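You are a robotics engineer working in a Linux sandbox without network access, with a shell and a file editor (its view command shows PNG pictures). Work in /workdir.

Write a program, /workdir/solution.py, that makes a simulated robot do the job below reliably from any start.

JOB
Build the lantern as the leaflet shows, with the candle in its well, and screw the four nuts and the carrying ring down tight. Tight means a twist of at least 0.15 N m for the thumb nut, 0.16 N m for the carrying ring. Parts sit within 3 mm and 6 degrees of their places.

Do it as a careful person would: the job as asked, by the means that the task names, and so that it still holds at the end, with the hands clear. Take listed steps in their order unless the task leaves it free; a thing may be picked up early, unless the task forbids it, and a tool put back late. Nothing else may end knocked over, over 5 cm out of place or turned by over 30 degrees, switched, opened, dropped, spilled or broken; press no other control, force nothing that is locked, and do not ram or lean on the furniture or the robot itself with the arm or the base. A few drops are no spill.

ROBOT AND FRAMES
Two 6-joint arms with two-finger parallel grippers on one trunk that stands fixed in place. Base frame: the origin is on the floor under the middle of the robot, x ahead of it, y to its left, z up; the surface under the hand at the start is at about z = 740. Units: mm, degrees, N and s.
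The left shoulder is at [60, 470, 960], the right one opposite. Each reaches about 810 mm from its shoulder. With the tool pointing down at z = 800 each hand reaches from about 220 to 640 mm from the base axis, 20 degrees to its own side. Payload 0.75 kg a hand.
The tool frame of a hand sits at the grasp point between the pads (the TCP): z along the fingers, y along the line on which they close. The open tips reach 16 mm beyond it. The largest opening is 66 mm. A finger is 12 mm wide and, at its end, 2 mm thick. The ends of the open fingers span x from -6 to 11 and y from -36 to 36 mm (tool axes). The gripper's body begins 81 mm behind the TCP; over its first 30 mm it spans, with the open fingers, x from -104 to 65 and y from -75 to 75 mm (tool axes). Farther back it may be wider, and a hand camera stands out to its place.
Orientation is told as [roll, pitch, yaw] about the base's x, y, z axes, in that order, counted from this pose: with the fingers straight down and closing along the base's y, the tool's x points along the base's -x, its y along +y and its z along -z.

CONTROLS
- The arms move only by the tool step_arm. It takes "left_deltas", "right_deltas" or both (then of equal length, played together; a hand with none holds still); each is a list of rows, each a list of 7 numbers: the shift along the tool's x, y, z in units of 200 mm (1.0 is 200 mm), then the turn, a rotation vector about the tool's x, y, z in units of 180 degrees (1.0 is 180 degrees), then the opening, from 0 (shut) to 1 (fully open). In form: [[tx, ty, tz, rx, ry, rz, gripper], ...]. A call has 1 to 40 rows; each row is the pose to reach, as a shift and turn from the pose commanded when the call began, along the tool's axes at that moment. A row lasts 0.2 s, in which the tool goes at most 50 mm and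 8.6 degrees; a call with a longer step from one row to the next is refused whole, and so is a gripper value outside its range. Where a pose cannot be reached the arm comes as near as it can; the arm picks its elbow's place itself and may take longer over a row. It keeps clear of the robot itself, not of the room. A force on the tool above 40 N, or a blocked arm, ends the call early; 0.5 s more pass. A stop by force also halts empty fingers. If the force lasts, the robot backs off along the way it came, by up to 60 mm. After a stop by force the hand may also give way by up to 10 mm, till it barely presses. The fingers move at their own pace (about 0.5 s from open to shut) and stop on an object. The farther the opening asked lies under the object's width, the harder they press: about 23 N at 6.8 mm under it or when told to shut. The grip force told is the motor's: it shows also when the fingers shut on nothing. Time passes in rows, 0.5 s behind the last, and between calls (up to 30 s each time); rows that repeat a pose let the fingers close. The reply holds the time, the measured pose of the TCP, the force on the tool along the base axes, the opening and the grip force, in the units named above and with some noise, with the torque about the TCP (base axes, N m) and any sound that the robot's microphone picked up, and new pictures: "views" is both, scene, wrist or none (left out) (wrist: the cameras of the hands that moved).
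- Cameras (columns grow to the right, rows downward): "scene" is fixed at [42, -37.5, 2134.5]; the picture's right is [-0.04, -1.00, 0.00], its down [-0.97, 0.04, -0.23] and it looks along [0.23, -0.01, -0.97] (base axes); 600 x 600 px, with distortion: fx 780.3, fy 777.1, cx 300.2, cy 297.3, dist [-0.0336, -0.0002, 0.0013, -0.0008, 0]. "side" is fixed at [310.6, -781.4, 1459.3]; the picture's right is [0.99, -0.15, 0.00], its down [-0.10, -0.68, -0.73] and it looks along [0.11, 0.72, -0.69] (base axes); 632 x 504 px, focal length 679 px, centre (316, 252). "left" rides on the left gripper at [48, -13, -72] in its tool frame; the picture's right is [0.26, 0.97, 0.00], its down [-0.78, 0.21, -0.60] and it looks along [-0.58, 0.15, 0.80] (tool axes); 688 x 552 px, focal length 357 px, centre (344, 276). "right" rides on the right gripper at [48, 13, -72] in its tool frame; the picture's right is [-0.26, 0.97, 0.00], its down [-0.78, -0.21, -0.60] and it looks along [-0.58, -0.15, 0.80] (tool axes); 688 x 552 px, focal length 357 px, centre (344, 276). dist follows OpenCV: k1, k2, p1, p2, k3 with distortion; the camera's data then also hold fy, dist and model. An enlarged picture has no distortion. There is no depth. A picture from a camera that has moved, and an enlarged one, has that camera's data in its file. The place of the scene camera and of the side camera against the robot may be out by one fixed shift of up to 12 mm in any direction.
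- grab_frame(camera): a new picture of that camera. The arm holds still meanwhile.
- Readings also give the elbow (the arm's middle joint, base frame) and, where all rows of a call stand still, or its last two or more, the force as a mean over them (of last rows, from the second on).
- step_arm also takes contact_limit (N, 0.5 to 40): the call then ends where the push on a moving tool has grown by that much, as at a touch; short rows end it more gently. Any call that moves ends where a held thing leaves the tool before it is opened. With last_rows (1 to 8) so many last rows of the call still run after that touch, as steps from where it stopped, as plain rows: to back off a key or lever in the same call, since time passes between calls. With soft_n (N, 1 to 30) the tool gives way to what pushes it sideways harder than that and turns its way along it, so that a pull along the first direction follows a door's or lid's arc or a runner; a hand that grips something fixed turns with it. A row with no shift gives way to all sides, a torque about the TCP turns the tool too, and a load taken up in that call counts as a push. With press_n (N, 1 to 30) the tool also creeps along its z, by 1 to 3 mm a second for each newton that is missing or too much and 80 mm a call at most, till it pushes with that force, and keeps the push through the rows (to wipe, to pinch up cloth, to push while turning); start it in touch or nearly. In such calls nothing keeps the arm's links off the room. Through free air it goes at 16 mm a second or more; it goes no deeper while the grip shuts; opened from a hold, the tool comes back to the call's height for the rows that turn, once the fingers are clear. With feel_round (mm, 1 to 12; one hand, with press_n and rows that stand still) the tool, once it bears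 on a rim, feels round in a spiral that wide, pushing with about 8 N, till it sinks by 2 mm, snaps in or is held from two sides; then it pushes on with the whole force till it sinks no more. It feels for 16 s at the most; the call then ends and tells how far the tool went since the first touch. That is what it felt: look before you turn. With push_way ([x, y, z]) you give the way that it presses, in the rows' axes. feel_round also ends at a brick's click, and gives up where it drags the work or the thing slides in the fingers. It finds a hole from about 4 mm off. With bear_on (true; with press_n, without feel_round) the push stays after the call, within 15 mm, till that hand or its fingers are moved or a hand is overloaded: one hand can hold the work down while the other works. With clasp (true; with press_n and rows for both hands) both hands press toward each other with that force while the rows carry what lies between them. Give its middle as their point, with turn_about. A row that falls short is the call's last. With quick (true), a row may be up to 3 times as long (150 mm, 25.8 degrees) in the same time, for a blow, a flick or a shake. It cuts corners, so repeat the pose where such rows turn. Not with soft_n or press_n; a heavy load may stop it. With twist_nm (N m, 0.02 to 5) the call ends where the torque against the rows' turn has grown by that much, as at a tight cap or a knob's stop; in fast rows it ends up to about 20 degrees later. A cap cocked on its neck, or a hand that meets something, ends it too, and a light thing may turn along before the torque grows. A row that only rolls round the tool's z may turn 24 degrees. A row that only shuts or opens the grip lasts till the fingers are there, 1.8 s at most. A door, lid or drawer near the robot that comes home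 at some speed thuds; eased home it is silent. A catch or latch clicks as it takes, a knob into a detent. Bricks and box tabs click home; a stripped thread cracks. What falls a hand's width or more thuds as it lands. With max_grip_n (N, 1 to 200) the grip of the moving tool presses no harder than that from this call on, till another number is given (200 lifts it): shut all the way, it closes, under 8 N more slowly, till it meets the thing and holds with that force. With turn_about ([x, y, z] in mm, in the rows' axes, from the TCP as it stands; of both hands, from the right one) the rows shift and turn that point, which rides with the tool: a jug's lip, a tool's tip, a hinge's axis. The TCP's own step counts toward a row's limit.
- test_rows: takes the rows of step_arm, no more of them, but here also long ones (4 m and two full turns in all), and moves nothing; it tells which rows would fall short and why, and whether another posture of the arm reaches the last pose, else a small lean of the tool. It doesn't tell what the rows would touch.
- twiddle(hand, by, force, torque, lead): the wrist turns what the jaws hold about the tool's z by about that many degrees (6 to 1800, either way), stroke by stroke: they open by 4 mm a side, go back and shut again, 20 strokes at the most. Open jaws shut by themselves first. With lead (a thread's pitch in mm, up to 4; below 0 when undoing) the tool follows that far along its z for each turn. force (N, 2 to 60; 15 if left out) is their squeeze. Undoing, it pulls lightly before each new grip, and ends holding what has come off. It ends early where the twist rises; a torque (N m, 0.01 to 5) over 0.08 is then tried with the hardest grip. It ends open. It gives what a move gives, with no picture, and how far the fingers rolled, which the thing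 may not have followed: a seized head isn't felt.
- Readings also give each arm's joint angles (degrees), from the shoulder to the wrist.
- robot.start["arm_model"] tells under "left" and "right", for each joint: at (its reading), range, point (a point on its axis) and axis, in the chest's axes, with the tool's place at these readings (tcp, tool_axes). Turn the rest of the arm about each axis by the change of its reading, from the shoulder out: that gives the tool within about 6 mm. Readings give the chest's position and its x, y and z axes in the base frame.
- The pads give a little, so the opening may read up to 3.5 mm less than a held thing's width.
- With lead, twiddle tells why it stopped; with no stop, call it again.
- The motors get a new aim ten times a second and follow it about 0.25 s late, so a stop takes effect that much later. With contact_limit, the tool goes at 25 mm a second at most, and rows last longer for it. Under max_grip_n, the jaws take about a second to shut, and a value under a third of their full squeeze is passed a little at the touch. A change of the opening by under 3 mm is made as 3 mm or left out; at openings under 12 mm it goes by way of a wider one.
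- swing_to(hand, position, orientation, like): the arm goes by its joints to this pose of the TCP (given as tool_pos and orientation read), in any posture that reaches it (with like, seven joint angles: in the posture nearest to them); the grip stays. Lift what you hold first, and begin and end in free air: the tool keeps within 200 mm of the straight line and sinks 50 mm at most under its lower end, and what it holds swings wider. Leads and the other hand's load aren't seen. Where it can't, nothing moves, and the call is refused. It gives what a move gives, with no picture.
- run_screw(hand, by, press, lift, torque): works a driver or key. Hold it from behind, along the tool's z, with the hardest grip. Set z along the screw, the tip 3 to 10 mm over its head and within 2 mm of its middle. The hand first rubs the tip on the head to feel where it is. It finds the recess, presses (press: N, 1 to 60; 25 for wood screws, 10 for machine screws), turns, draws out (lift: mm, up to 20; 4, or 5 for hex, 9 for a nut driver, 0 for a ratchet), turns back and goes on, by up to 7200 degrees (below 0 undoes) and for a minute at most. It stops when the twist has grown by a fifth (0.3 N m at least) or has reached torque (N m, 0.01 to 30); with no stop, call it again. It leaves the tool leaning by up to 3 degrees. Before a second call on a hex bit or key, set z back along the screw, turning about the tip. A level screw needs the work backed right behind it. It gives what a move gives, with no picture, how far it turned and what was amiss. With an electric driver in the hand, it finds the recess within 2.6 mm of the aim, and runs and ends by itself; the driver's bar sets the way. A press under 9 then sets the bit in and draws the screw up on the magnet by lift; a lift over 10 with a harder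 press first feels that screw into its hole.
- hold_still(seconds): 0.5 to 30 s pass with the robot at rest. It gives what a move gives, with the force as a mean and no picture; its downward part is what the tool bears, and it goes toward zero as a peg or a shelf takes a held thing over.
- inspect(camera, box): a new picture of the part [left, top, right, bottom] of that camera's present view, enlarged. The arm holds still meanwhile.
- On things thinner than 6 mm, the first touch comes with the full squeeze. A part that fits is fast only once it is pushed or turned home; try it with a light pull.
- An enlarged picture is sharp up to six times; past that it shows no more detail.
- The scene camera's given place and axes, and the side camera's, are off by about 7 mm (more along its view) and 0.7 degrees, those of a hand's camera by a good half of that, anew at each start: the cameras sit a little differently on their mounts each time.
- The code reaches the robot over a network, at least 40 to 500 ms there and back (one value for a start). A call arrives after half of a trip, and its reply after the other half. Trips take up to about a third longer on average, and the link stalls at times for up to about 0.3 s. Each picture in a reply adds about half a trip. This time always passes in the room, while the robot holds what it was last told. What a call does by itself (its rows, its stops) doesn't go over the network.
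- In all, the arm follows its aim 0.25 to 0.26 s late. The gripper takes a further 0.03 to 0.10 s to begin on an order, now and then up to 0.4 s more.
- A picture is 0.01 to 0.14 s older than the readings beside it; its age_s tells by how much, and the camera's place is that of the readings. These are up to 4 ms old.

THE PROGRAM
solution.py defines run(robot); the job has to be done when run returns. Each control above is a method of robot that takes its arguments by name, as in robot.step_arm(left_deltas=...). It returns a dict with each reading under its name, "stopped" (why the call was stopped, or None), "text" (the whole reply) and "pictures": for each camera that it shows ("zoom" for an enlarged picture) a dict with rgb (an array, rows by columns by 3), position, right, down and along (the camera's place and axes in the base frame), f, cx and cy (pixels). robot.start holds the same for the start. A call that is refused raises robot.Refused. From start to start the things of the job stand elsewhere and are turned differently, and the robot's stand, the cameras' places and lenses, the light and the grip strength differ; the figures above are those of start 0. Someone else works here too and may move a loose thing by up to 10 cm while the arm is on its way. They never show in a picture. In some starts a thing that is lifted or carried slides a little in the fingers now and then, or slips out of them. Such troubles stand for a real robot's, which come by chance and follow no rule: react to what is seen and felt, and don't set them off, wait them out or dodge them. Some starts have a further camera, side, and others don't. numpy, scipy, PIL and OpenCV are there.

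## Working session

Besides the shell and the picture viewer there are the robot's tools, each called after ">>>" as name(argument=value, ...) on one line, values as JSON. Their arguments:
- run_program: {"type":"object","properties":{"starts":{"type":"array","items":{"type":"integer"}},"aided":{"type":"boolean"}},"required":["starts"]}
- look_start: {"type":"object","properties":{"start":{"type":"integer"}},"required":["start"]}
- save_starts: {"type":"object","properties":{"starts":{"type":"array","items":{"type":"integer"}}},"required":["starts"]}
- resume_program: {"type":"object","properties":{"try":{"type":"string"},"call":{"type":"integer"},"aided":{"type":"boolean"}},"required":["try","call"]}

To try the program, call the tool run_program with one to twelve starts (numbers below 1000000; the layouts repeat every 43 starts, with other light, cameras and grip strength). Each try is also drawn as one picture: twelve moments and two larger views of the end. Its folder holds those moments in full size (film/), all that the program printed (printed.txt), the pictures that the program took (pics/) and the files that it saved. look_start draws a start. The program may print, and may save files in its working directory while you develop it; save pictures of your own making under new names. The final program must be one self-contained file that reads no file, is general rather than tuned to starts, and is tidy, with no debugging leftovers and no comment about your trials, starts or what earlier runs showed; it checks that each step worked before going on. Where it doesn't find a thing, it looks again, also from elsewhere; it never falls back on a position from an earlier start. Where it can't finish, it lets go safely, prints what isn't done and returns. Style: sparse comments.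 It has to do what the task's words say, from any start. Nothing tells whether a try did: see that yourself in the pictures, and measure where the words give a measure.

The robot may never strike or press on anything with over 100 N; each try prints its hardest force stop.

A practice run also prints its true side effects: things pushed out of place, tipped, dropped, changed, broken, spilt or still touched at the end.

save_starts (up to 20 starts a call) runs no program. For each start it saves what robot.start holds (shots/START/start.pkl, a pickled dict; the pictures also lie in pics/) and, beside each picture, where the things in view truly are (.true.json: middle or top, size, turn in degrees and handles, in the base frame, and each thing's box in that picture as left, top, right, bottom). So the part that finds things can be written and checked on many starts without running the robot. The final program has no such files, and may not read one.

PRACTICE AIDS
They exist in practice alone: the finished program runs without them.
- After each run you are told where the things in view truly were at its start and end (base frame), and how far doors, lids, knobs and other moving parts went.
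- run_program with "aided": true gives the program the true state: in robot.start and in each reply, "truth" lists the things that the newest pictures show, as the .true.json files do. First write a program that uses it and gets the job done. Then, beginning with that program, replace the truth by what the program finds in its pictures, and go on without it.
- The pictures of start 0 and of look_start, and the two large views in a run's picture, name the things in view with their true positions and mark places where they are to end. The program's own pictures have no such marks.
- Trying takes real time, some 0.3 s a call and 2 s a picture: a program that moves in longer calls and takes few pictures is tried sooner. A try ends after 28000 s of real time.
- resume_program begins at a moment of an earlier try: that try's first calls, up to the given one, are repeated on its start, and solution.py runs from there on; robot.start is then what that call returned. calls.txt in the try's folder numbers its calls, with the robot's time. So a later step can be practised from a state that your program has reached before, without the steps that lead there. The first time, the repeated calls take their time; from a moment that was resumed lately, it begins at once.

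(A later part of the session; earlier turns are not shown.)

```bash
cd /workdir; ls; ls dev dev/src; wc -l dev/src/*; cat dev/hj.py; cat dev/build.sh; cat dev/dry.py; cat dev/dryall.sh
```

```text
dev
pics
runs
shots
solution.py
start0
view
dev:
__pycache__
ba.pkl
ba2.pkl
ba3.pkl
build.sh
cal.pkl
col.pkl
dims.py
dry.py
dryall.sh
h.py
hj.py
lg
lib0.py
mont.py
plot.py
sol.py
src
src_v1
t1.py
t10.py
t11.py
t12.py
t13.py
t14.py
t2.py
t20.py
t21.py
t22.py
t23.py
t24.py
t25.py
t3.py
t4.py
t5.py
t6.py
t7.py
t8.py
t9.py
tab.py
vis0.py

dev/src:
10_geom.py
20_shapes.py
30_view.py
40_world.py
45_find.py
50_arm.py
60_plan.py
70_hands.py
80_job.py
  144 dev/src/10_geom.py
  281 dev/src/20_shapes.py
  157 dev/src/30_view.py
  287 dev/src/40_world.py
  188 dev/src/45_find.py
  222 dev/src/50_arm.py
  218 dev/src/60_plan.py
  214 dev/src/70_hands.py
  424 dev/src/80_job.py
 2135 total
# dev harness for the Job: logging, overlays, checkpoints
from h import *
import functools,os,traceback,glob
class D: robot=None; job=None; fits=[]; truth=None; n0=0; save=True; depth=0; plans=False
def L(*a): D.robot.note('  '*D.depth+' '.join(str(x) for x in a))
_m=World.measure
def measure(s,view,camera,bodies,*a,**k):
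    f=_m(s,view,camera,bodies,*a,**k); f.body=bodies[0]; f.n=len(bodies); D.fits.append(f); return f
World.measure=measure
def fs(f): return f"{f.body.kind}{'+' if f.n>1 else ''}:{f.share:.2f}/{f.count}{'' if f.good else '!'}{f'(s{f.surprise:.0f})' if f.surprise>14 else ''}"
def jpg(view,fits,name):
    overlay(view,fits,name+'.jpg')
def true_of(b):
    c=[t for k,T,t in true_poses(D.robot.truth or []) if k==b.kind]
    if not c: return ''
    t=min(c,key=lambda t:norm(np.array(t['centre'])-b.middle)); return f"true {t['centre']} z{t['foot_top_z'][0]} y{t['yaw']:.0f} t{t['tilt']}"
_look=Hands.look
def look_(s,arm,*w):
    D.fits=[]; r=_look(s,arm,*w); jpg(s.view,D.fits,f'v{D.robot.n:04d}')
    o=f"LOOK {' '.join(fs(f) for f in D.fits if f.count>12 or f.body in w)}"
    for b in w[:1]:
        seats=[x for x in s.seats.get(b.kind,[]) if x.parent.found]
        x=min(seats,key=lambda x:norm(x.T[:2,3]-b.p[:2])) if seats else None
        o+=f" | miss {np.round(x.miss(b),1).tolist()}" if x and norm(x.T[:2,3]-b.p[:2])<25 else f" | at {np.round(b.middle,1).tolist()} y{yaw_of(b.T):.0f}"
        o+=' '+true_of(b)
    L(o); return r
Hands.look=look_
_disc=Sight.discover
def disc(s,body,*a,**k):
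    D.fits=[]; r=_disc(s,body,*a,**k); L('DISCOVER',body.kind,r,np.round(body.middle).tolist(),*map(fs,D.fits)); return r
Sight.discover=disc
def traced(cls,name):
    f=getattr(cls,name)
    @functools.wraps(f)
    def g(s,*a,**k):
        L('>',name,*[x if isinstance(x,str) else getattr(x,'kind',None) or getattr(x,'hand',None) or '' for x in a]); D.depth+=1
        try: return f(s,*a,**k)
        except Trouble as e:
            if not getattr(e,'told',0): e.told=1; L('TROUBLE',e); print(f'#{D.robot.n} t{D.robot.t:.0f} trouble in {name}: {e}')
            raise
        finally: D.depth-=1
    setattr(cls,name,g)
for n in 'survey calibrate refind install peek make_room enter lower screw ferry rerack move_base recover put_back set_down'.split():
    for c in(Hands,Job):
        if n in c.__dict__: traced(c,n)
_pm=sol.plan_move
def pm(arms,body,T,*a,**k):
    t=time.time(); m=_pm(arms,body,T,*a,**k)
    if D.robot and m and D.plans: L(f'PLAN {body.kind} {m.arm.hand} cost {m.cost:.1f} tilt {180-lean_of(T@m.taken):.0f}/{180-lean_of(m.target@m.held):.0f} spot {np.round(apply(m.held,PAD)).tolist()} to {np.round(m.target[:3,3]).tolist()} {time.time()-t:.1f}s')
    return m
sol.plan_move=pm
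_fetch=Hands.reach_for
def fetch_(s,m,body):
    L(f'PLAN {body.kind} {m.arm.hand} cost {m.cost:.1f} tilt {180-lean_of(body.T@m.taken):.0f}/{180-lean_of(m.target@m.held):.0f} camz {(m.target@m.held)[2,0]:.2f} w{m.width} spot {np.round(apply(m.held,PAD)).tolist()} to {np.round(m.target[:3,3]).tolist()}'); return _fetch(s,m,body)
Hands.reach_for=fetch_
_tg=Job.tighten
def tg(arm):
    r=_tg(arm); L(f'TIGHTEN {r:.3f}'); D.tq.append(round(float(r),2)); return r
Job.tighten=staticmethod(tg); D.tq=[]
_rg=Hands.read_grooves
def rg(s,*a):
    r=_rg(s,*a)
    if r and s.surveyed: L('GROOVES changed')
    return r
Hands.read_grooves=rg
_adv=Job.advance
def adv(s):
    tag=s.unfinished()[0].kind if s.sited else 'prep'; _adv(s); checkpoint(s,tag)
    if D.stop and D.stop(s): raise KeyboardInterrupt
Job.advance=adv; D.stop=None
class Rec(Logged):
    truth=None; t=0
    def __getattr__(s,name):
        f=Logged.__getattr__(s,name)
        def call(**k):
            r=f(**k); s.truth=r.get('truth',s.truth); s.t=r.get('time_s',s.t); return r
        return call
def bind(job,robot):
    job.robot=robot
    for a in job.arms: a.robot=robot
def checkpoint(job,tag):
    r=job.robot; bind(job,None); v=job.__dict__.pop('view',None)
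    pickle.dump(job,open(f'ck{r.n}.pkl','wb')); bind(job,r); job.view=v
    L(f'CHECKPOINT {r.n} t{r.t} {tag}')
def begin(robot,ck=None):
    D.robot=robot=Rec(robot)
    if ck:
        job=pickle.load(open(f'/workdir/runs/{ck[0]}/ck{ck[1]}.pkl','rb')); bind(job,robot); robot.n=ck[1]
        for k,g in job.world.parts.items():
            for b in g: b.shape=SHAPES[k]
    else: job=Job(robot)
    D.job=job; return job
def cal(job):
    for a in job.arms: L('CAL',a.hand,a.joints.offsets,'wrist',untwist(a.wrist.local),'cam',untwist(inv(a.mount)@a.camera.local))
def scene_overlay(job,name='scene.jpg',cam='scene'):
    s=job.sight(cam); im=s.view.rgb[...,::-1].copy()
    for b in job.world.bodies: draw(im,s.view,s.camera,b)
    cv2.imwrite(name,im)

def finish(job,stop=None):
    D.stop=stop
    import builtins; sol.print=lambda *a,**k:(None if isinstance(a[0],Trouble) else builtins.print(*a))
    try: job.build(); print('DONE' if not job.unfinished() else 'NOT DONE '+job.unfinished()[0].kind,f't{D.robot.t:.0f}',D.tq)
    except KeyboardInterrupt: print('stopped')
    except Exception as e: L(traceback.format_exc()); print(repr(e))
    cal(job)
def resync(job,robot,n):
    job.robot.n=n
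    for a in job.arms: a.read(robot.start); a.aim=a.q.copy(); a.opening=min(a.gap,66)
def zoom(arm,p,w=57,name=None):
    v=arm.picture(); u=v.pixels(apply(inv(arm.camera.T),p)); u=np.clip(u,w+1,(v.w-w-1,v.h-w-1)).astype(int).tolist()
    z=arm.picture([u[0]-w,u[1]-w,u[0]+w,u[1]+w]); keep(D.job.world,arm,z,'zoom'); return z
#!/bin/bash
cat /workdir/dev/src/*.py > /workdir/dev/sol.py
# kinematic dry run of the planning on the saved layouts
import sys; sys.path.insert(0,'/workdir/dev')
from h import *
class Fake:
    def __init__(s,st): s.start=st
def setup(n):
    st,tp=saved(n); job=Job(Fake(st)); w=job.world; r=np.random.default_rng(n)
    for k in('base','rack','board','roof','candle','cowl'):
        w.one(k).rest([T for kk,T,_ in tp if kk==k][0])
    for p,yaw in zip(w.parts['post'],(90,0,0,-90)): pass
    for p in w.parts['post']:
        T=min([T for k,T,_ in tp if k=='post'],key=lambda T:norm(T[:3,3]-p.p)); p.local=inv(w.one('board').T)@T
    dx,dy=w.one('rack').p[:2]-(455,150); job.front=195+dx
    w.one('leaflet').rest(flat(640+dx,dy+50,TABLE))
    nuts=[T for k,T,_ in tp if k=='nut']
    def free():
        while 1:
            p=np.array([r.uniform(225,340)+dx,r.uniform(-380,300)+dy,TABLE])
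            if Relief(w).height(p,34)<TABLE+1: return p
    for b,T in zip(w.parts['nut'],nuts): b.rest(T)
    for b in w.parts['nut'][len(nuts):]: b.rest(flat(*free()))
    w.one('ring').rest(flat(*free(),r.uniform(0,360))@ways_to_rest('ring')[0][0])
    for a in job.arms: a.arrive(forward(a.hand,PARKED))
    job.map_table()
    return job
def d(move,T): return f"{move.arm.hand[0]}{move.cost:.0f}/{180-lean_of(T@move.taken):.0f}"
def dry(n):
    job=setup(n); o=[f'{n}:']; t=time.time()
    def fetch(move,body): o.append(f'f-{body.kind}')
    job.fetch=fetch; job.set_down=lambda arm,body,T,w: body.rest(T)
    def mb():
        c,way,holds=plan_carry(job.arms,job.base,job.site,Relief(job.world,[job.base]))
        o.append(f'B{job.site[0,3]:.0f},{job.site[1,3]:.0f},{yaw_of(job.site):.0f} c{c:.0f}'); job.base.rest(way[-1])
    job.move_base=mb
    try:
        job.make_room()
        for kind,seats in job.seats.items():
            k=0
            while any(s.body is None for s in seats):
                k+=1; assert k<7
                body,seat,move=job.choose(kind)
                if move is None: job.ferry(body); continue
                if move.cost>(17 if kind=='ring' else 7): o.append(kind+':'+d(move,body.T))
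                body.put(inv(seat.parent.T)@move.target,seat.parent,np.ones(6)); body.seat=seat; seat.body=body
    except Exception as e: o.append(f'FAIL {e!r}')
    print(' '.join(o),f'{time.time()-t:.0f}s',flush=True)
if __name__=='__main__':
    for n in map(int,sys.argv[1:]): dry(n)
export OMP_NUM_THREADS=1; cd /workdir; (python3 dev/dry.py $(seq 0 21) > /tmp/d1.txt 2>&1 &  python3 dev/dry.py $(seq 22 42) > /tmp/d2.txt 2>&1; wait); cat /tmp/d1.txt /tmp/d2.txt
```

```bash
cd /workdir; cat dev/src/10_geom* dev/src/20_shapes* dev/src/30_view*
```

```text
import time

import cv2
import numpy as np
from scipy.optimize import linear_sum_assignment
from scipy.spatial import ConvexHull
from scipy.spatial.transform import Rotation

X, Y, Z = np.eye(3)
SIDE = {"left": -1, "right": 1}
TOOL_DOWN = np.diag([-1.0, 1.0, -1.0])
CORNERS = [(1, 1), (-1, 1), (-1, -1), (1, -1)]
UPPER, FORE, HAND = float(np.hypot(60, 300)), 300.0, 199.75
MAX_GAP, TIP, TABLE = 66.0, 17.3, 740.0
rng = np.random.default_rng(0)


class Trouble(Exception):
    """A step did not work out."""


# ---------------------------------------------------------------- geometry

def norm(v):
    return np.linalg.norm(v, axis=-1)


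def unit(v):
    v = np.asarray(v, float)
    return v / (norm(v)[..., None] + 1e-12)


def rot(v):
    return cv2.Rodrigues(np.radians(np.asarray(v, float)))[0]


def rotvec(R):
    return np.degrees(Rotation.from_matrix(R[:3, :3]).as_rotvec())


def pose(p=(0, 0, 0), R=None):
    T = np.eye(4)
    T[:3, 3] = p
    if R is not None:
        T[:3, :3] = R
    return T


def flat(x, y, z, yaw=0.0):
    return pose((x, y, z), rot((0, 0, yaw)))


def inv(T):
    return pose(-T[:3, :3].T @ T[:3, 3], T[:3, :3].T)


def apply(T, P):
    return np.asarray(P, float) @ T[:3, :3].T + T[:3, 3]


def shifted(T, d):
    return pose(d) @ T


def turned(T, turn, about):
    return pose(about) @ pose(R=rot(turn)) @ pose(-np.asarray(about)) @ T


def twist(x):
    return pose(x[:3], rot(x[3:]))


def untwist(T):
    return np.r_[T[:3, 3], rotvec(T)]


def yaw_of(T):
    return np.degrees(np.arctan2(T[1, 0] - T[0, 1], T[0, 0] + T[1, 1]))


def lean_of(T):
    return np.degrees(np.arccos(np.clip(T[..., 2, 2], -1, 1)))


def wrap(a, period=360):
    return (a + period / 2) % period - period / 2


def heading(deg):
    return np.array([np.cos(np.radians(deg)), np.sin(np.radians(deg)), 0.0])


def skew(v):
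    return np.array([[0, -v[2], v[1]], [v[2], 0, -v[0]], [-v[1], v[0], 0]])


def adjoint(T):
    A = np.zeros((6, 6))
    A[:3, :3] = A[3:, 3:] = T[:3, :3]
    A[:3, 3:] = np.radians(skew(T[:3, 3]) @ T[:3, :3])
    return A


def shoulder(hand):
    return np.array([60.0, -470.0 * SIDE[hand], 960.0])


def chain(hand, q):
    """The tool's pose, and each joint's axis and a point on it."""
    s, start = SIDE[hand], shoulder(hand)
    R1 = rot((0, 0, s * q[0]))
    R2 = R1 @ rot((0, q[1], 0))
    R3 = R2 @ rot((0, q[2], 0))
    R4 = R3 @ rot((0, 0, s * q[3]))
    R5 = R4 @ rot((0, q[4], 0))
    elbow = start + R2 @ (60, 0, 300)
    wrist = elbow + FORE * R3[:, 2]
    axes = np.array([s * Z, R1[:, 1], R1[:, 1], s * R3[:, 2], R4[:, 1], s * R5[:, 2]])
    points = np.array([start, start, elbow, wrist, wrist, wrist])
    return pose(wrist + HAND * R5[:, 2], R5 @ rot((0, 0, s * q[5]))), axes, points


def forward(hand, q):
    return chain(hand, q)[0]


def inverse(hand, T, near=None):
    """Joint angles for one pose or many, with the elbow up; near chooses between the two wrist postures."""
    s = SIDE[hand]
    w = T[..., :3, 3] - HAND * T[..., :3, 2] - shoulder(hand)
    turn = np.arctan2(w[..., 1], w[..., 0])
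    bend = np.arccos(np.clip((norm(w) ** 2 - UPPER ** 2 - FORE ** 2) / (2 * UPPER * FORE), -1, 1))
    lift = np.arctan2(norm(w[..., :2]), w[..., 2]) - np.arctan2(FORE * np.sin(bend), UPPER + FORE * np.cos(bend))
    across = np.stack([-np.sin(turn), np.cos(turn), 0 * turn], -1)
    along = np.stack([np.cos(turn) * np.sin(lift + bend), np.sin(turn) * np.sin(lift + bend), np.cos(lift + bend)], -1)
    M = np.stack([np.cross(across, along), across, along], -2) @ T[..., :3, :3]
    crook = np.arctan2(60, 300)
    q = np.degrees(np.stack([s * turn, lift - crook, bend + crook, s * np.arctan2(M[..., 1, 2], M[..., 0, 2]),
                             np.arccos(np.clip(M[..., 2, 2], -1, 1)), s * np.arctan2(M[..., 2, 1], -M[..., 2, 0])], -1))
    if near is not None:
        other = np.r_[q[:3], wrap(q[3] + 180), -q[4], wrap(q[5] + 180)]
        if abs(wrap(other - near)).sum() < abs(wrap(q - near)).sum():
            return other
    return q


# ---------------------------------------------------------------- shapes

def box(lo, hi):
    return np.array([(x, y, z) for x in (lo[0], hi[0]) for y in (lo[1], hi[1]) for z in (lo[2], hi[2])], float)


def prism(radius, z0, z1, at=(0, 0), top=None, sides=10):
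    ring = np.array([heading(a) for a in np.arange(sides) * 360 / sides])
    return np.vstack([ring * radius + (*at, z0), ring * (top or radius) + (*at, z1)])


def square(half, at=(0, 0), depth=None):
    return [(at[0] + a * half, at[1] + b * (depth or half)) for a, b in ((-1, -1), (1, -1), (1, 1), (-1, 1))]


class Solid:
    """A convex hull."""

    def __init__(self, points):
        self.points = np.asarray(points, float)
        planes = np.unique(ConvexHull(self.points).equations.round(6), axis=0)
        self.normals, self.offsets = planes[:, :3], -planes[:, 3]
        self.middle = (self.points.min(0) + self.points.max(0)) / 2
        self.radius = norm(self.points - self.middle).max()

    def hides(self, P, eye, grow=-0.15):
        ray = unit(eye - P)
        rate, room = ray @ self.normals.T, self.offsets + grow - P @ self.normals.T
        t = room / np.where(abs(rate) < 1e-9, 1e-9, rate)
        enter = np.maximum(np.where(rate <= -1e-9, t, -1e9).max(1), 0.8)
        return enter < np.minimum(np.where(rate > -1e-9, t, 1e9).min(1), norm(eye - P))

    def distance(self, P):
        return (P @ self.normals.T - self.offsets).max(-1)

    def skin(self, step):
        """Points on the surface, about step apart."""
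        found = [self.points]
        for corners in self.points[ConvexHull(self.points).simplices]:
            n = int(norm(corners - corners[[1, 2, 0]]).max() * 1.3 / step) + 1
            a, b = np.tril_indices(n + 1)
            found.append(np.stack([n - a, a - b, b], 1) @ corners / n)
        P = np.vstack(found)
        first = np.unique(np.round(P / step) @ (1, 1e3, 1e6), return_index=True)[1]
        return P[np.union1d(first, range(len(self.points)))]


class Shape:
    """A part as its creases, the outlines of its round pieces, and convex solids."""

    def __init__(self):
        self.creases, self.rounds, self.solids = [], [], []
        self.groups, self.clear = 0, False

    def line(self, a, b, face, other=None, step=4.0):
        a, b = np.array(a, float), np.array(b, float)
        n = max(2, round(norm(b - a) / step))
        for t in (np.arange(n) + 0.5) / n:
            self.creases.append([*a + (b - a) * t, *unit(b - a), *face, *(face if other is None else other), self.groups])
        self.groups += 1

    def loop(self, corners, z, face=Z, outer=True, step=4.0):
        for a, b in zip(corners, corners[1:] + corners[:1]):
            out = unit((b[1] - a[1], a[0] - b[0], 0))
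            self.line((*a, z), (*b, z), out if face is None else face, out if outer else None, step)

    def circle(self, at, radius, n, face=Z, outer=True):
        for k in range(n):
            out = heading(k * 360 / n)
            first = out if face is None else face
            self.creases.append([*at + radius * out, *np.cross(Z, out), *first, *(out if outer else first),
                                 self.groups + 4 * k // n])
        self.groups += 4

    def cylinder(self, at, radius, z0, z1, n):
        self.rounds += [[*at, z, *Z, radius, self.groups] for z in np.linspace(z0, z1, n)]
        self.groups += 2

    def hoop(self, middle, radius, tube, n):
        outs = [np.array([h[0], 0, h[1]]) for h in map(heading, np.arange(n) * 360 / n)]
        for k, out in enumerate(outs):
            self.rounds.append([*middle + radius * out, *np.cross(Y, out), tube, self.groups + 2 * (4 * k // n)])
        self.groups += 8
        for a, b in zip(outs[::4], outs[4::4] + outs[:1]):
            self.solid([middle + c * (radius + r) + y * Y for c in (a, b) for r in (-2, 2) for y in (-2, 2)])

    def block(self, lo, hi, step=4.0, foot=True):
        corners = [(lo[0], lo[1]), (hi[0], lo[1]), (hi[0], hi[1]), (lo[0], hi[1])]
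        self.loop(corners, hi[2], step=step)
        if foot:
            self.loop(corners, lo[2], face=-Z, step=2 * step)
        self.solid(box(lo, hi))

    def solid(self, points):
        self.solids.append(Solid(points))

    def done(self):
        self.creases = np.array(self.creases).reshape(-1, 13)
        self.rounds = np.array(self.rounds).reshape(-1, 8)
        self.points = np.vstack([s.points for s in self.solids])
        self.middle = (self.points.min(0) + self.points.max(0)) / 2
        self.skin, self.hull = (np.vstack([s.skin(step) for s in self.solids]) for step in (3, 16))
        return self

    def outline(self, eye):
        """Edge points, their directions and their edge numbers, as seen from eye."""
        c = self.creases
        ray = unit(eye - c[:, :3])
        c = c[np.maximum((ray * c[:, 6:9]).sum(1), (ray * c[:, 9:12]).sum(1)) > (0.0 if self.clear else 0.08)]
        P, G, group = [c[:, :3]], [c[:, 3:6]], [c[:, 12]]
        r = self.rounds
        ray = eye - r[:, :3]
        ray -= (ray * r[:, 3:6]).sum(1, keepdims=True) * r[:, 3:6]
        cos = r[:, 6:7] / (norm(ray)[:, None] + 1e-9)
        ok = cos[:, 0] < 0.8
        r, ray, cos = r[ok], unit(ray[ok]), cos[ok]
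        for k, side in enumerate((1, -1)):
            P.append(r[:, :3] + r[:, 6:7] * (cos * ray + side * np.sqrt(1 - cos ** 2) * np.cross(r[:, 3:6], ray)))
            G.append(r[:, 3:6])
            group.append(r[:, 7] + k)
        P, G, group = np.vstack(P), np.vstack(G), np.concatenate(group).astype(int)
        ok = norm(np.cross(unit(eye - P), G)) > (0.04 if self.clear else 0.12)
        return P[ok], G[ok], group[ok]


def base_shape():
    s = Shape()
    s.block((-72, -72, 0), (72, 72, 24))
    s.circle(24 * Z, 23.4, 24, outer=False)
    for a, b in CORNERS:
        at = (50 * a, 50 * b)
        s.loop(square(11.7, at), 24, outer=False, step=5)
        s.cylinder(at, 2.75, 45, 140, 16)
        s.cylinder(at, 2.9, 149, 153, 3)
        s.solid(prism(2.7, 24, 157, at, sides=6))
    return s.done()


def post_shape():
    s = Shape()
    w, g, k = 10.87, 2.05, 6.2
    s.loop([(-w, -w), (w, -w), (w, -g), (k, -g), (k, g), (w, g), (w, w), (g, w), (g, k), (-g, k), (-g, w), (-w, w)],
           120, step=2.5)
    s.circle(120 * Z, 3.45, 12, outer=False)
    s.loop(square(w), 0, face=-Z, step=3)
    for a, b in CORNERS:
        s.line((a * w, b * w, 0), (a * w, b * w, 120), a * X, b * Y, step=6)
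    for a in (-g, g):
        s.line((w, a, 0), (w, a, 120), X, step=10)
        s.line((a, w, 0), (a, w, 120), Y, step=10)
    s.solid(box((-w, -w, 0), (w, w, 120)))
    return s.done()


def board_shape():
    s = Shape()
    s.block((-59.8, -59.8, 0), (59.8, 59.8, 10))
    for a, b in CORNERS:
        s.solid(prism(2.5, 10, 36, (35 * a, 35 * b), sides=4))
    return s.done()


def rack_shape():
    s = Shape()
    s.block((-99.8, -57.9, 0), (99.8, 57.9, 20))
    return s.done()


def roof_shape():
    s = Shape()
    s.block((-68, -68, 0), (68, 68, 8))
    for a, b in CORNERS:
        s.circle(np.array([50 * a, 50 * b, 8.0]), 3.85, 12, outer=False)
    s.block((-16.9, -16.9, 8), (16.9, 16.9, 43.9), step=3, foot=False)
    s.solid(np.vstack([box((-34, -34, 7), (34, 34, 8)), box((-16, -16, 8), (16, 16, 17))]))
    s.cylinder((0, 0), 3.05, 48, 65, 6)
    s.solid(prism(3, 44, 68, sides=6))
    return s.done()


def pane_shape():
    s = Shape()
    s.clear = True
    rim = [(43.5, 2), (43.5, 85), (43.5, 111.6), (41.5, 113.6), (20, 113.6)]
    rim = [(41.5, 0)] + rim + [(-x, z) for x, z in rim[::-1]] + [(-41.5, 0)]
    for face in (Y, -Y):
        def bar(x0, z0, x1, z1):
            s.line((x0, 1.55 * face[1], z0), (x1, 1.55 * face[1], z1), face, step=6)
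        for up in (1, -1):
            bar(-31, 56.8 + up * 50.8, 31, 56.8 + up * 50.8)
            for a in (1, -1):
                bar(a * 2.45, 56.8, a * 37.4, 56.8 + up * 50.8)
                bar(0, 56.8 + up * 3.55, a * 32.5, 56.8 + up * 50.8)
        for (x0, z0), (x1, z1) in zip(rim, rim[1:] + rim[:1]):
            out = unit((z1 - z0, 0, x0 - x1))
            s.line((x0, 1.5 * face[1], z0), (x1, 1.5 * face[1], z1), unit(30 * face + out), out, 3 if z0 + z1 > 180 else 5)
    for a in (1, -1):
        s.line((a * 43.5, -1.2, 111.6), (a * 43.5, 1.2, 111.6), unit((a, 0, 1)), step=0.4)
        s.line((a * 41.5, -1.2, 113.6), (a * 41.5, 1.2, 113.6), Z, step=0.6)
    s.solid(box((-43.5, -1.5, 0), (43.5, 1.5, 113.6)))
    return s.done()


def nut_shape():
    s = Shape()
    s.circle(13 * Z, 10.1, 24)
    s.circle(3 * Z, 10.2, 24, face=-Z)
    s.circle(13 * Z, 3.4, 16, outer=False)
    s.cylinder((0, 0), 10.3, 5, 11, 3)
    s.solid(np.vstack([prism(10.1, 3, 13), prism(7, 0, 3)]))
    return s.done()


def cowl_shape():
    s = Shape()
    s.circle(9 * Z, 27, 36)
    s.circle(0 * Z, 27, 36, face=-Z)
    s.circle(16 * Z, 3.75, 12, outer=False)
    s.solid(np.vstack([prism(26.8, 0, 9), prism(5, 9, 16)]))
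    return s.done()


def candle_shape():
    s = Shape()
    s.circle(61.5 * Z, 21.8, 32)
    s.circle(62 * Z, 18, 24, outer=False)
    s.circle(0 * Z, 22, 32, face=-Z)
    s.cylinder((0, 0), 22, 6, 56, 10)
    s.solid(prism(21.6, 0, 61.8))
    s.solid(prism(3, 60, 76, sides=4))
    return s.done()


def ring_shape():
    s = Shape()
    s.circle(12 * Z, 11.9, 24, face=None)
    s.circle(0 * Z, 11.9, 24, face=-Z)
    s.circle(0 * Z, 3.35, 8, face=-Z, outer=False)
    s.cylinder((0, 0), 11.9, 2, 10, 4)
    s.solid(np.vstack([prism(11.8, 0, 12), prism(8, 12, 14)]))
    s.hoop(29 * Z, 15, 2.9, 32)
    return s.done()


def leaflet_shape():
    s = Shape()
    up, face = np.array([151.5, 0, 262.4]), np.array([-0.866, 0, 0.5])
    corners = [214 * Y, -214 * Y, up - 214 * Y, up + 214 * Y]
    for a, b in zip(corners, corners[1:] + corners[:1]):
        s.line(a, b, face, step=12)
    s.solid([c - depth * face for c in corners for depth in (0, 3)])
    return s.done()


def fingertips_shape(gap):
    s = Shape()
    for side in (1, -1):
        for edge in (((9.6, 0.1, 17.3), (-2.3, -0.1, 17.0)), ((-2.3, -0.1, 17.0), (-17.0, 3.9, -25)),
                     ((7.4, 2.3, 17.3), (13.1, 13.4, -10))):
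            s.line(*((np.array(edge) + gap / 2 * Y) * (1, side, 1)), unit((1, 0, -1)), step=2)
    s.solid(box((-1, -1, 0), (1, 1, 1)))
    s.clear = True
    return s.done()


def finger_solid(side):
    levels = ((TIP, -2.5, 9.8, 0, 2.3), (-38, -22, 24, 3, 24), (-52, -27, 27, 4, 26), (-81, -19, 19, 5, 26))
    return Solid([(x, side * y, z) for z, x0, x1, y0, y1 in levels for x in (x0, x1) for y in (y0, y1)])


SHAPES = {"base": base_shape(), "post": post_shape(), "board": board_shape(), "rack": rack_shape(),
          "roof": roof_shape(), "pane": pane_shape(), "nut": nut_shape(), "cowl": cowl_shape(),
          "candle": candle_shape(), "ring": ring_shape(), "leaflet": leaflet_shape()}
FINGERS = {side: finger_solid(side) for side in (1, -1)}
PALM = [Solid(box((-20, -76, -106), (30, 76, -81))), Solid(box((-119, -22, -140), (25, 22, -94))),
        Solid(box((-32, -32, -225), (32, 32, -100)))]
LENS = Solid(box((20, -26, -96), (65, 26, -74)))
LIMB = Solid(box((-30, -30, -20), (30, 30, 320)))
PLATFORM = Solid(box((-400, -640, 700), (168, 640, 836)))


# ---------------------------------------------------------------- pictures

class View:
    LINEAR = ((np.arange(256) / 255.0) ** 2.2).astype(np.float32)

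    def __init__(self, picture):
        self.rgb = np.ascontiguousarray(picture["rgb"])
        self.h, self.w = self.rgb.shape[:2]
        U, _, V = np.linalg.svd(np.array([picture["right"], picture["down"], picture["along"]]).T)
        self.told = pose(picture["position"], U @ V)
        self.f = np.array([picture["f"], picture.get("fy", picture["f"])])
        self.c = np.array([picture["cx"], picture["cy"]]) - 0.5
        self.dist = picture.get("dist")
        self.linear = cv2.GaussianBlur(self.LINEAR[self.rgb], (0, 0), 0.7)
        self.soft = cv2.GaussianBlur(self.rgb.astype(np.float32), (0, 0), 0.9)
        self.fields = {}

    def pixels(self, P):
        x = P[..., :2] / np.maximum(P[..., 2:], 1e-3)
        if self.dist is not None:
            k1, k2, p1, p2, k3 = self.dist
            a, b = x[..., 0], x[..., 1]
            r = np.minimum(a * a + b * b, 2)
            x = np.stack([a * k + 2 * p1 * a * b + p2 * (r + 2 * a * a),
                          b * k + p1 * (r + 2 * b * b) + 2 * p2 * a * b], -1)
        return x * self.f + self.c

    def inside(self, uv, border=3):
        return ((uv > border) & (uv < (self.w - 1 - border, self.h - 1 - border))).all(-1)

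    def lookup(self, image, uv):
        uv = np.asarray(uv)
        u = np.clip(np.rint(uv[..., 0]), 0, self.w - 1).astype(np.intp)
        v = np.clip(np.rint(uv[..., 1]), 0, self.h - 1).astype(np.intp)
        return image[v, u]

    def edge_field(self, blur):
        """Edge directions as doubled-angle vectors, so that clutter cancels when they are blurred."""
        if not self.fields:
            gx, gy = (cv2.Sobel(self.soft, cv2.CV_32F, a, 1 - a, scale=1 / 8) for a in (1, 0))
            xx, xy, yy = (gx * gx).mean(2), (gx * gy).mean(2), (gy * gy).mean(2)
            self.grain = max(0.35, float(np.sqrt(np.percentile(xx + yy, 40))))
            scale = xx + yy + (3.5 * self.grain + 0.01 * self.soft.mean(2)) ** 2
            self.fields[0] = np.dstack([(xx - yy) / scale, 2 * xy / scale])
        if blur not in self.fields:
            self.fields[blur] = cv2.GaussianBlur(self.fields[0], (0, 0), blur) * max(1.0, 0.6 * blur)
        return self.fields[blur]

    def edges_across(self, uv, normal, reach=5):
        """Offsets and strengths of the edges that cross each normal."""
        self.edge_field(0)
        steps = np.arange(-reach - 1, reach + 1.01, 0.5)
        along = normal[:, ::-1] * (-1, 1)
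        strips = []
        for a in (-1.5, 0, 1.5):
            at = ((uv + a * along)[:, None] + steps[None, :, None] * normal[:, None]).astype(np.float32)
            strips.append(cv2.remap(self.linear, at[..., 0], at[..., 1], cv2.INTER_CUBIC,
                                    borderMode=cv2.BORDER_REPLICATE))
        strip = np.maximum(np.mean(strips, 0), 0)
        slope = norm(strip[:, 3:-1] - strip[:, 1:-3])
        level = 255 * strip ** (1 / 2.2)
        strength = norm(level[:, 3:-1] - level[:, 1:-3])[:, 1:-1] / np.sqrt(3) / self.grain
        a, b, c = slope[:, :-2], slope[:, 1:-1], slope[:, 2:]
        peak = (b >= a) & (b > c) & (strength > 1.8)
        sideways = np.abs(255 * np.maximum(strips[0], 0) ** (1 / 2.2) - 255 * np.maximum(strips[2], 0) ** (1 / 2.2))
        peak &= sideways[:, 3:-3].mean(2) / 3 / self.grain < 0.5 * strength + 0.3
        offset = steps[3:-3] + 0.25 * (a - c) / np.minimum(a - 2 * b + c, -1e-9) * peak
        return offset, np.where(peak, strength / (strength + 4), 0)


class Fit:
    """A shape's pose in a picture, as a twist away from where it was expected."""

    def __init__(self, x, info=None, hit=(), uv=(), surprise=0.0):
        self.x, self.info, self.hit, self.uv, self.surprise = x, info, hit, uv, surprise
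        self.hits, self.count = int(np.sum(hit)), len(hit)
        self.share = self.hits / max(self.count, 1)
        self.good = False


def project_edges(view, T, P, G):
    """Pixels, normals and their change with a twist of the shape, for its edge points P along G."""
    Pc = apply(T, P)
    uv = view.pixels(Pc)
    x, y, z = Pc.T
    D = np.zeros((len(P), 2, 3))
    D[:, 0, 0], D[:, 1, 1] = view.f[0] / z, view.f[1] / z
    D[:, 0, 2], D[:, 1, 2] = -view.f[0] * x / z ** 2, -view.f[1] * y / z ** 2
    D = D @ T[:3, :3]
    normal = unit(np.einsum("nij,nj->ni", D, G))[:, ::-1] * (1, -1)
    return uv, normal, np.concatenate([D, np.radians(np.cross(P[:, None], D))], 2)


def search(view, T, P, G, cov, tries):
    """Twists, drawn from the prior and annealed, that lay the edge points on edges of the picture."""
    keep = rng.permutation(len(P))[:160]
    uv, normal, J = project_edges(view, T, P[keep], G[keep])
    spread = np.sqrt(np.einsum("nij,jk,nik->", J, cov, J) / len(uv))
    if spread < 1.2:
        return [np.zeros(6)]
    wanted = np.stack([normal[:, 0] ** 2 - normal[:, 1] ** 2, 2 * normal[:, 0] * normal[:, 1]], 1).astype(np.float32)
    prior = np.linalg.inv(cov)
    motion = np.einsum("nij,nik->jk", J, J) / len(uv)
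    J = J.reshape(-1, 6).T
    xs = 1.2 * rng.standard_normal((int(tries * np.clip(spread / 8, 0.3, 3)), 6)) @ np.linalg.cholesky(cov).T
    xs[0] = 0
    for blur in [b for b in (8, 5, 3, 3, 2, 2) if b < spread / 3] + [1.5, 1, 1]:
        at = uv + (xs @ J).reshape(len(xs), -1, 2)
        score = (view.lookup(view.edge_field(blur), at) * wanted).sum(2) * view.inside(at, 0)
        score = score.mean(1) - 0.004 * np.einsum("ni,ij,nj->n", xs, prior, xs)
        order = xs[np.argsort(-score)[:400]]
        best, free = [], np.ones(len(order), bool)
        while free.any() and len(best) < 24:
            best.append(order[free.argmax()])
            d = order - best[-1]
            free &= np.einsum("ni,ij,nj->n", d, motion, d) > (0.8 * blur) ** 2
        step = np.linalg.cholesky(np.linalg.inv(4 * motion / blur ** 2 + 3 * prior))
        counts = np.ceil(tries / 10 / (1 + np.arange(len(best)))).astype(int) + 10
        xs = np.repeat(best, counts, 0)
        xs = np.vstack([best, xs + rng.standard_normal(xs.shape) @ step.T])
    return best[:3] + [np.zeros(6)]


def refine(view, T, edges, cov, x):
    prior = np.linalg.inv(cov)
    for widths in ((2.5, 2, 1.5), (1.5, 1, 1)):
        at = T @ twist(x)
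        P, G, group = edges(at)
        if len(P) < 8:
            return Fit(x)
        uv, normal, J = project_edges(view, at, P, G)
        J = np.einsum("ni,nij->nj", normal, J)
        offset, strength = view.edges_across(uv, normal)
        rows, dx = np.arange(len(P)), np.zeros(6)
        for width in widths:
            miss = offset - (J @ dx)[:, None]
            k = (strength * np.exp(-0.5 * (miss / width) ** 2)).argmax(1)
            weight = strength[rows, k] / (1 + (miss[rows, k] / (0.6 * width)) ** 2) ** 2
            # the points of one edge share much of their error
            weight /= 0.3 ** 2 + 0.2 ** 2 * np.bincount(group, weight)[group]
            info = J.T @ (weight[:, None] * J)
            dx = np.linalg.solve(info + prior, J.T @ (weight * offset[rows, k]) - prior @ x)
        x = untwist(twist(x) @ twist(dx))
    hit = (strength[rows, k] > 0.35) & (abs(offset[rows, k] - J @ dx) < 0.9)
    return Fit(x, info, hit, uv, float(x @ prior @ x))


def match(view, T, edges, cov, spread, tries=2500):
    """The best fit of a shape expected at T in the camera's frame; edges(T) gives its visible edge points."""
    P, G, _ = edges(T)
    if len(P) < 8:
        return Fit(np.zeros(6))
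    fits = [refine(view, T, edges, cov, x) for x in search(view, T, P, G, spread, tries)]
    return max(fits, key=lambda f: f.hits - 0.3 * f.count - 0.3 * f.surprise)
```

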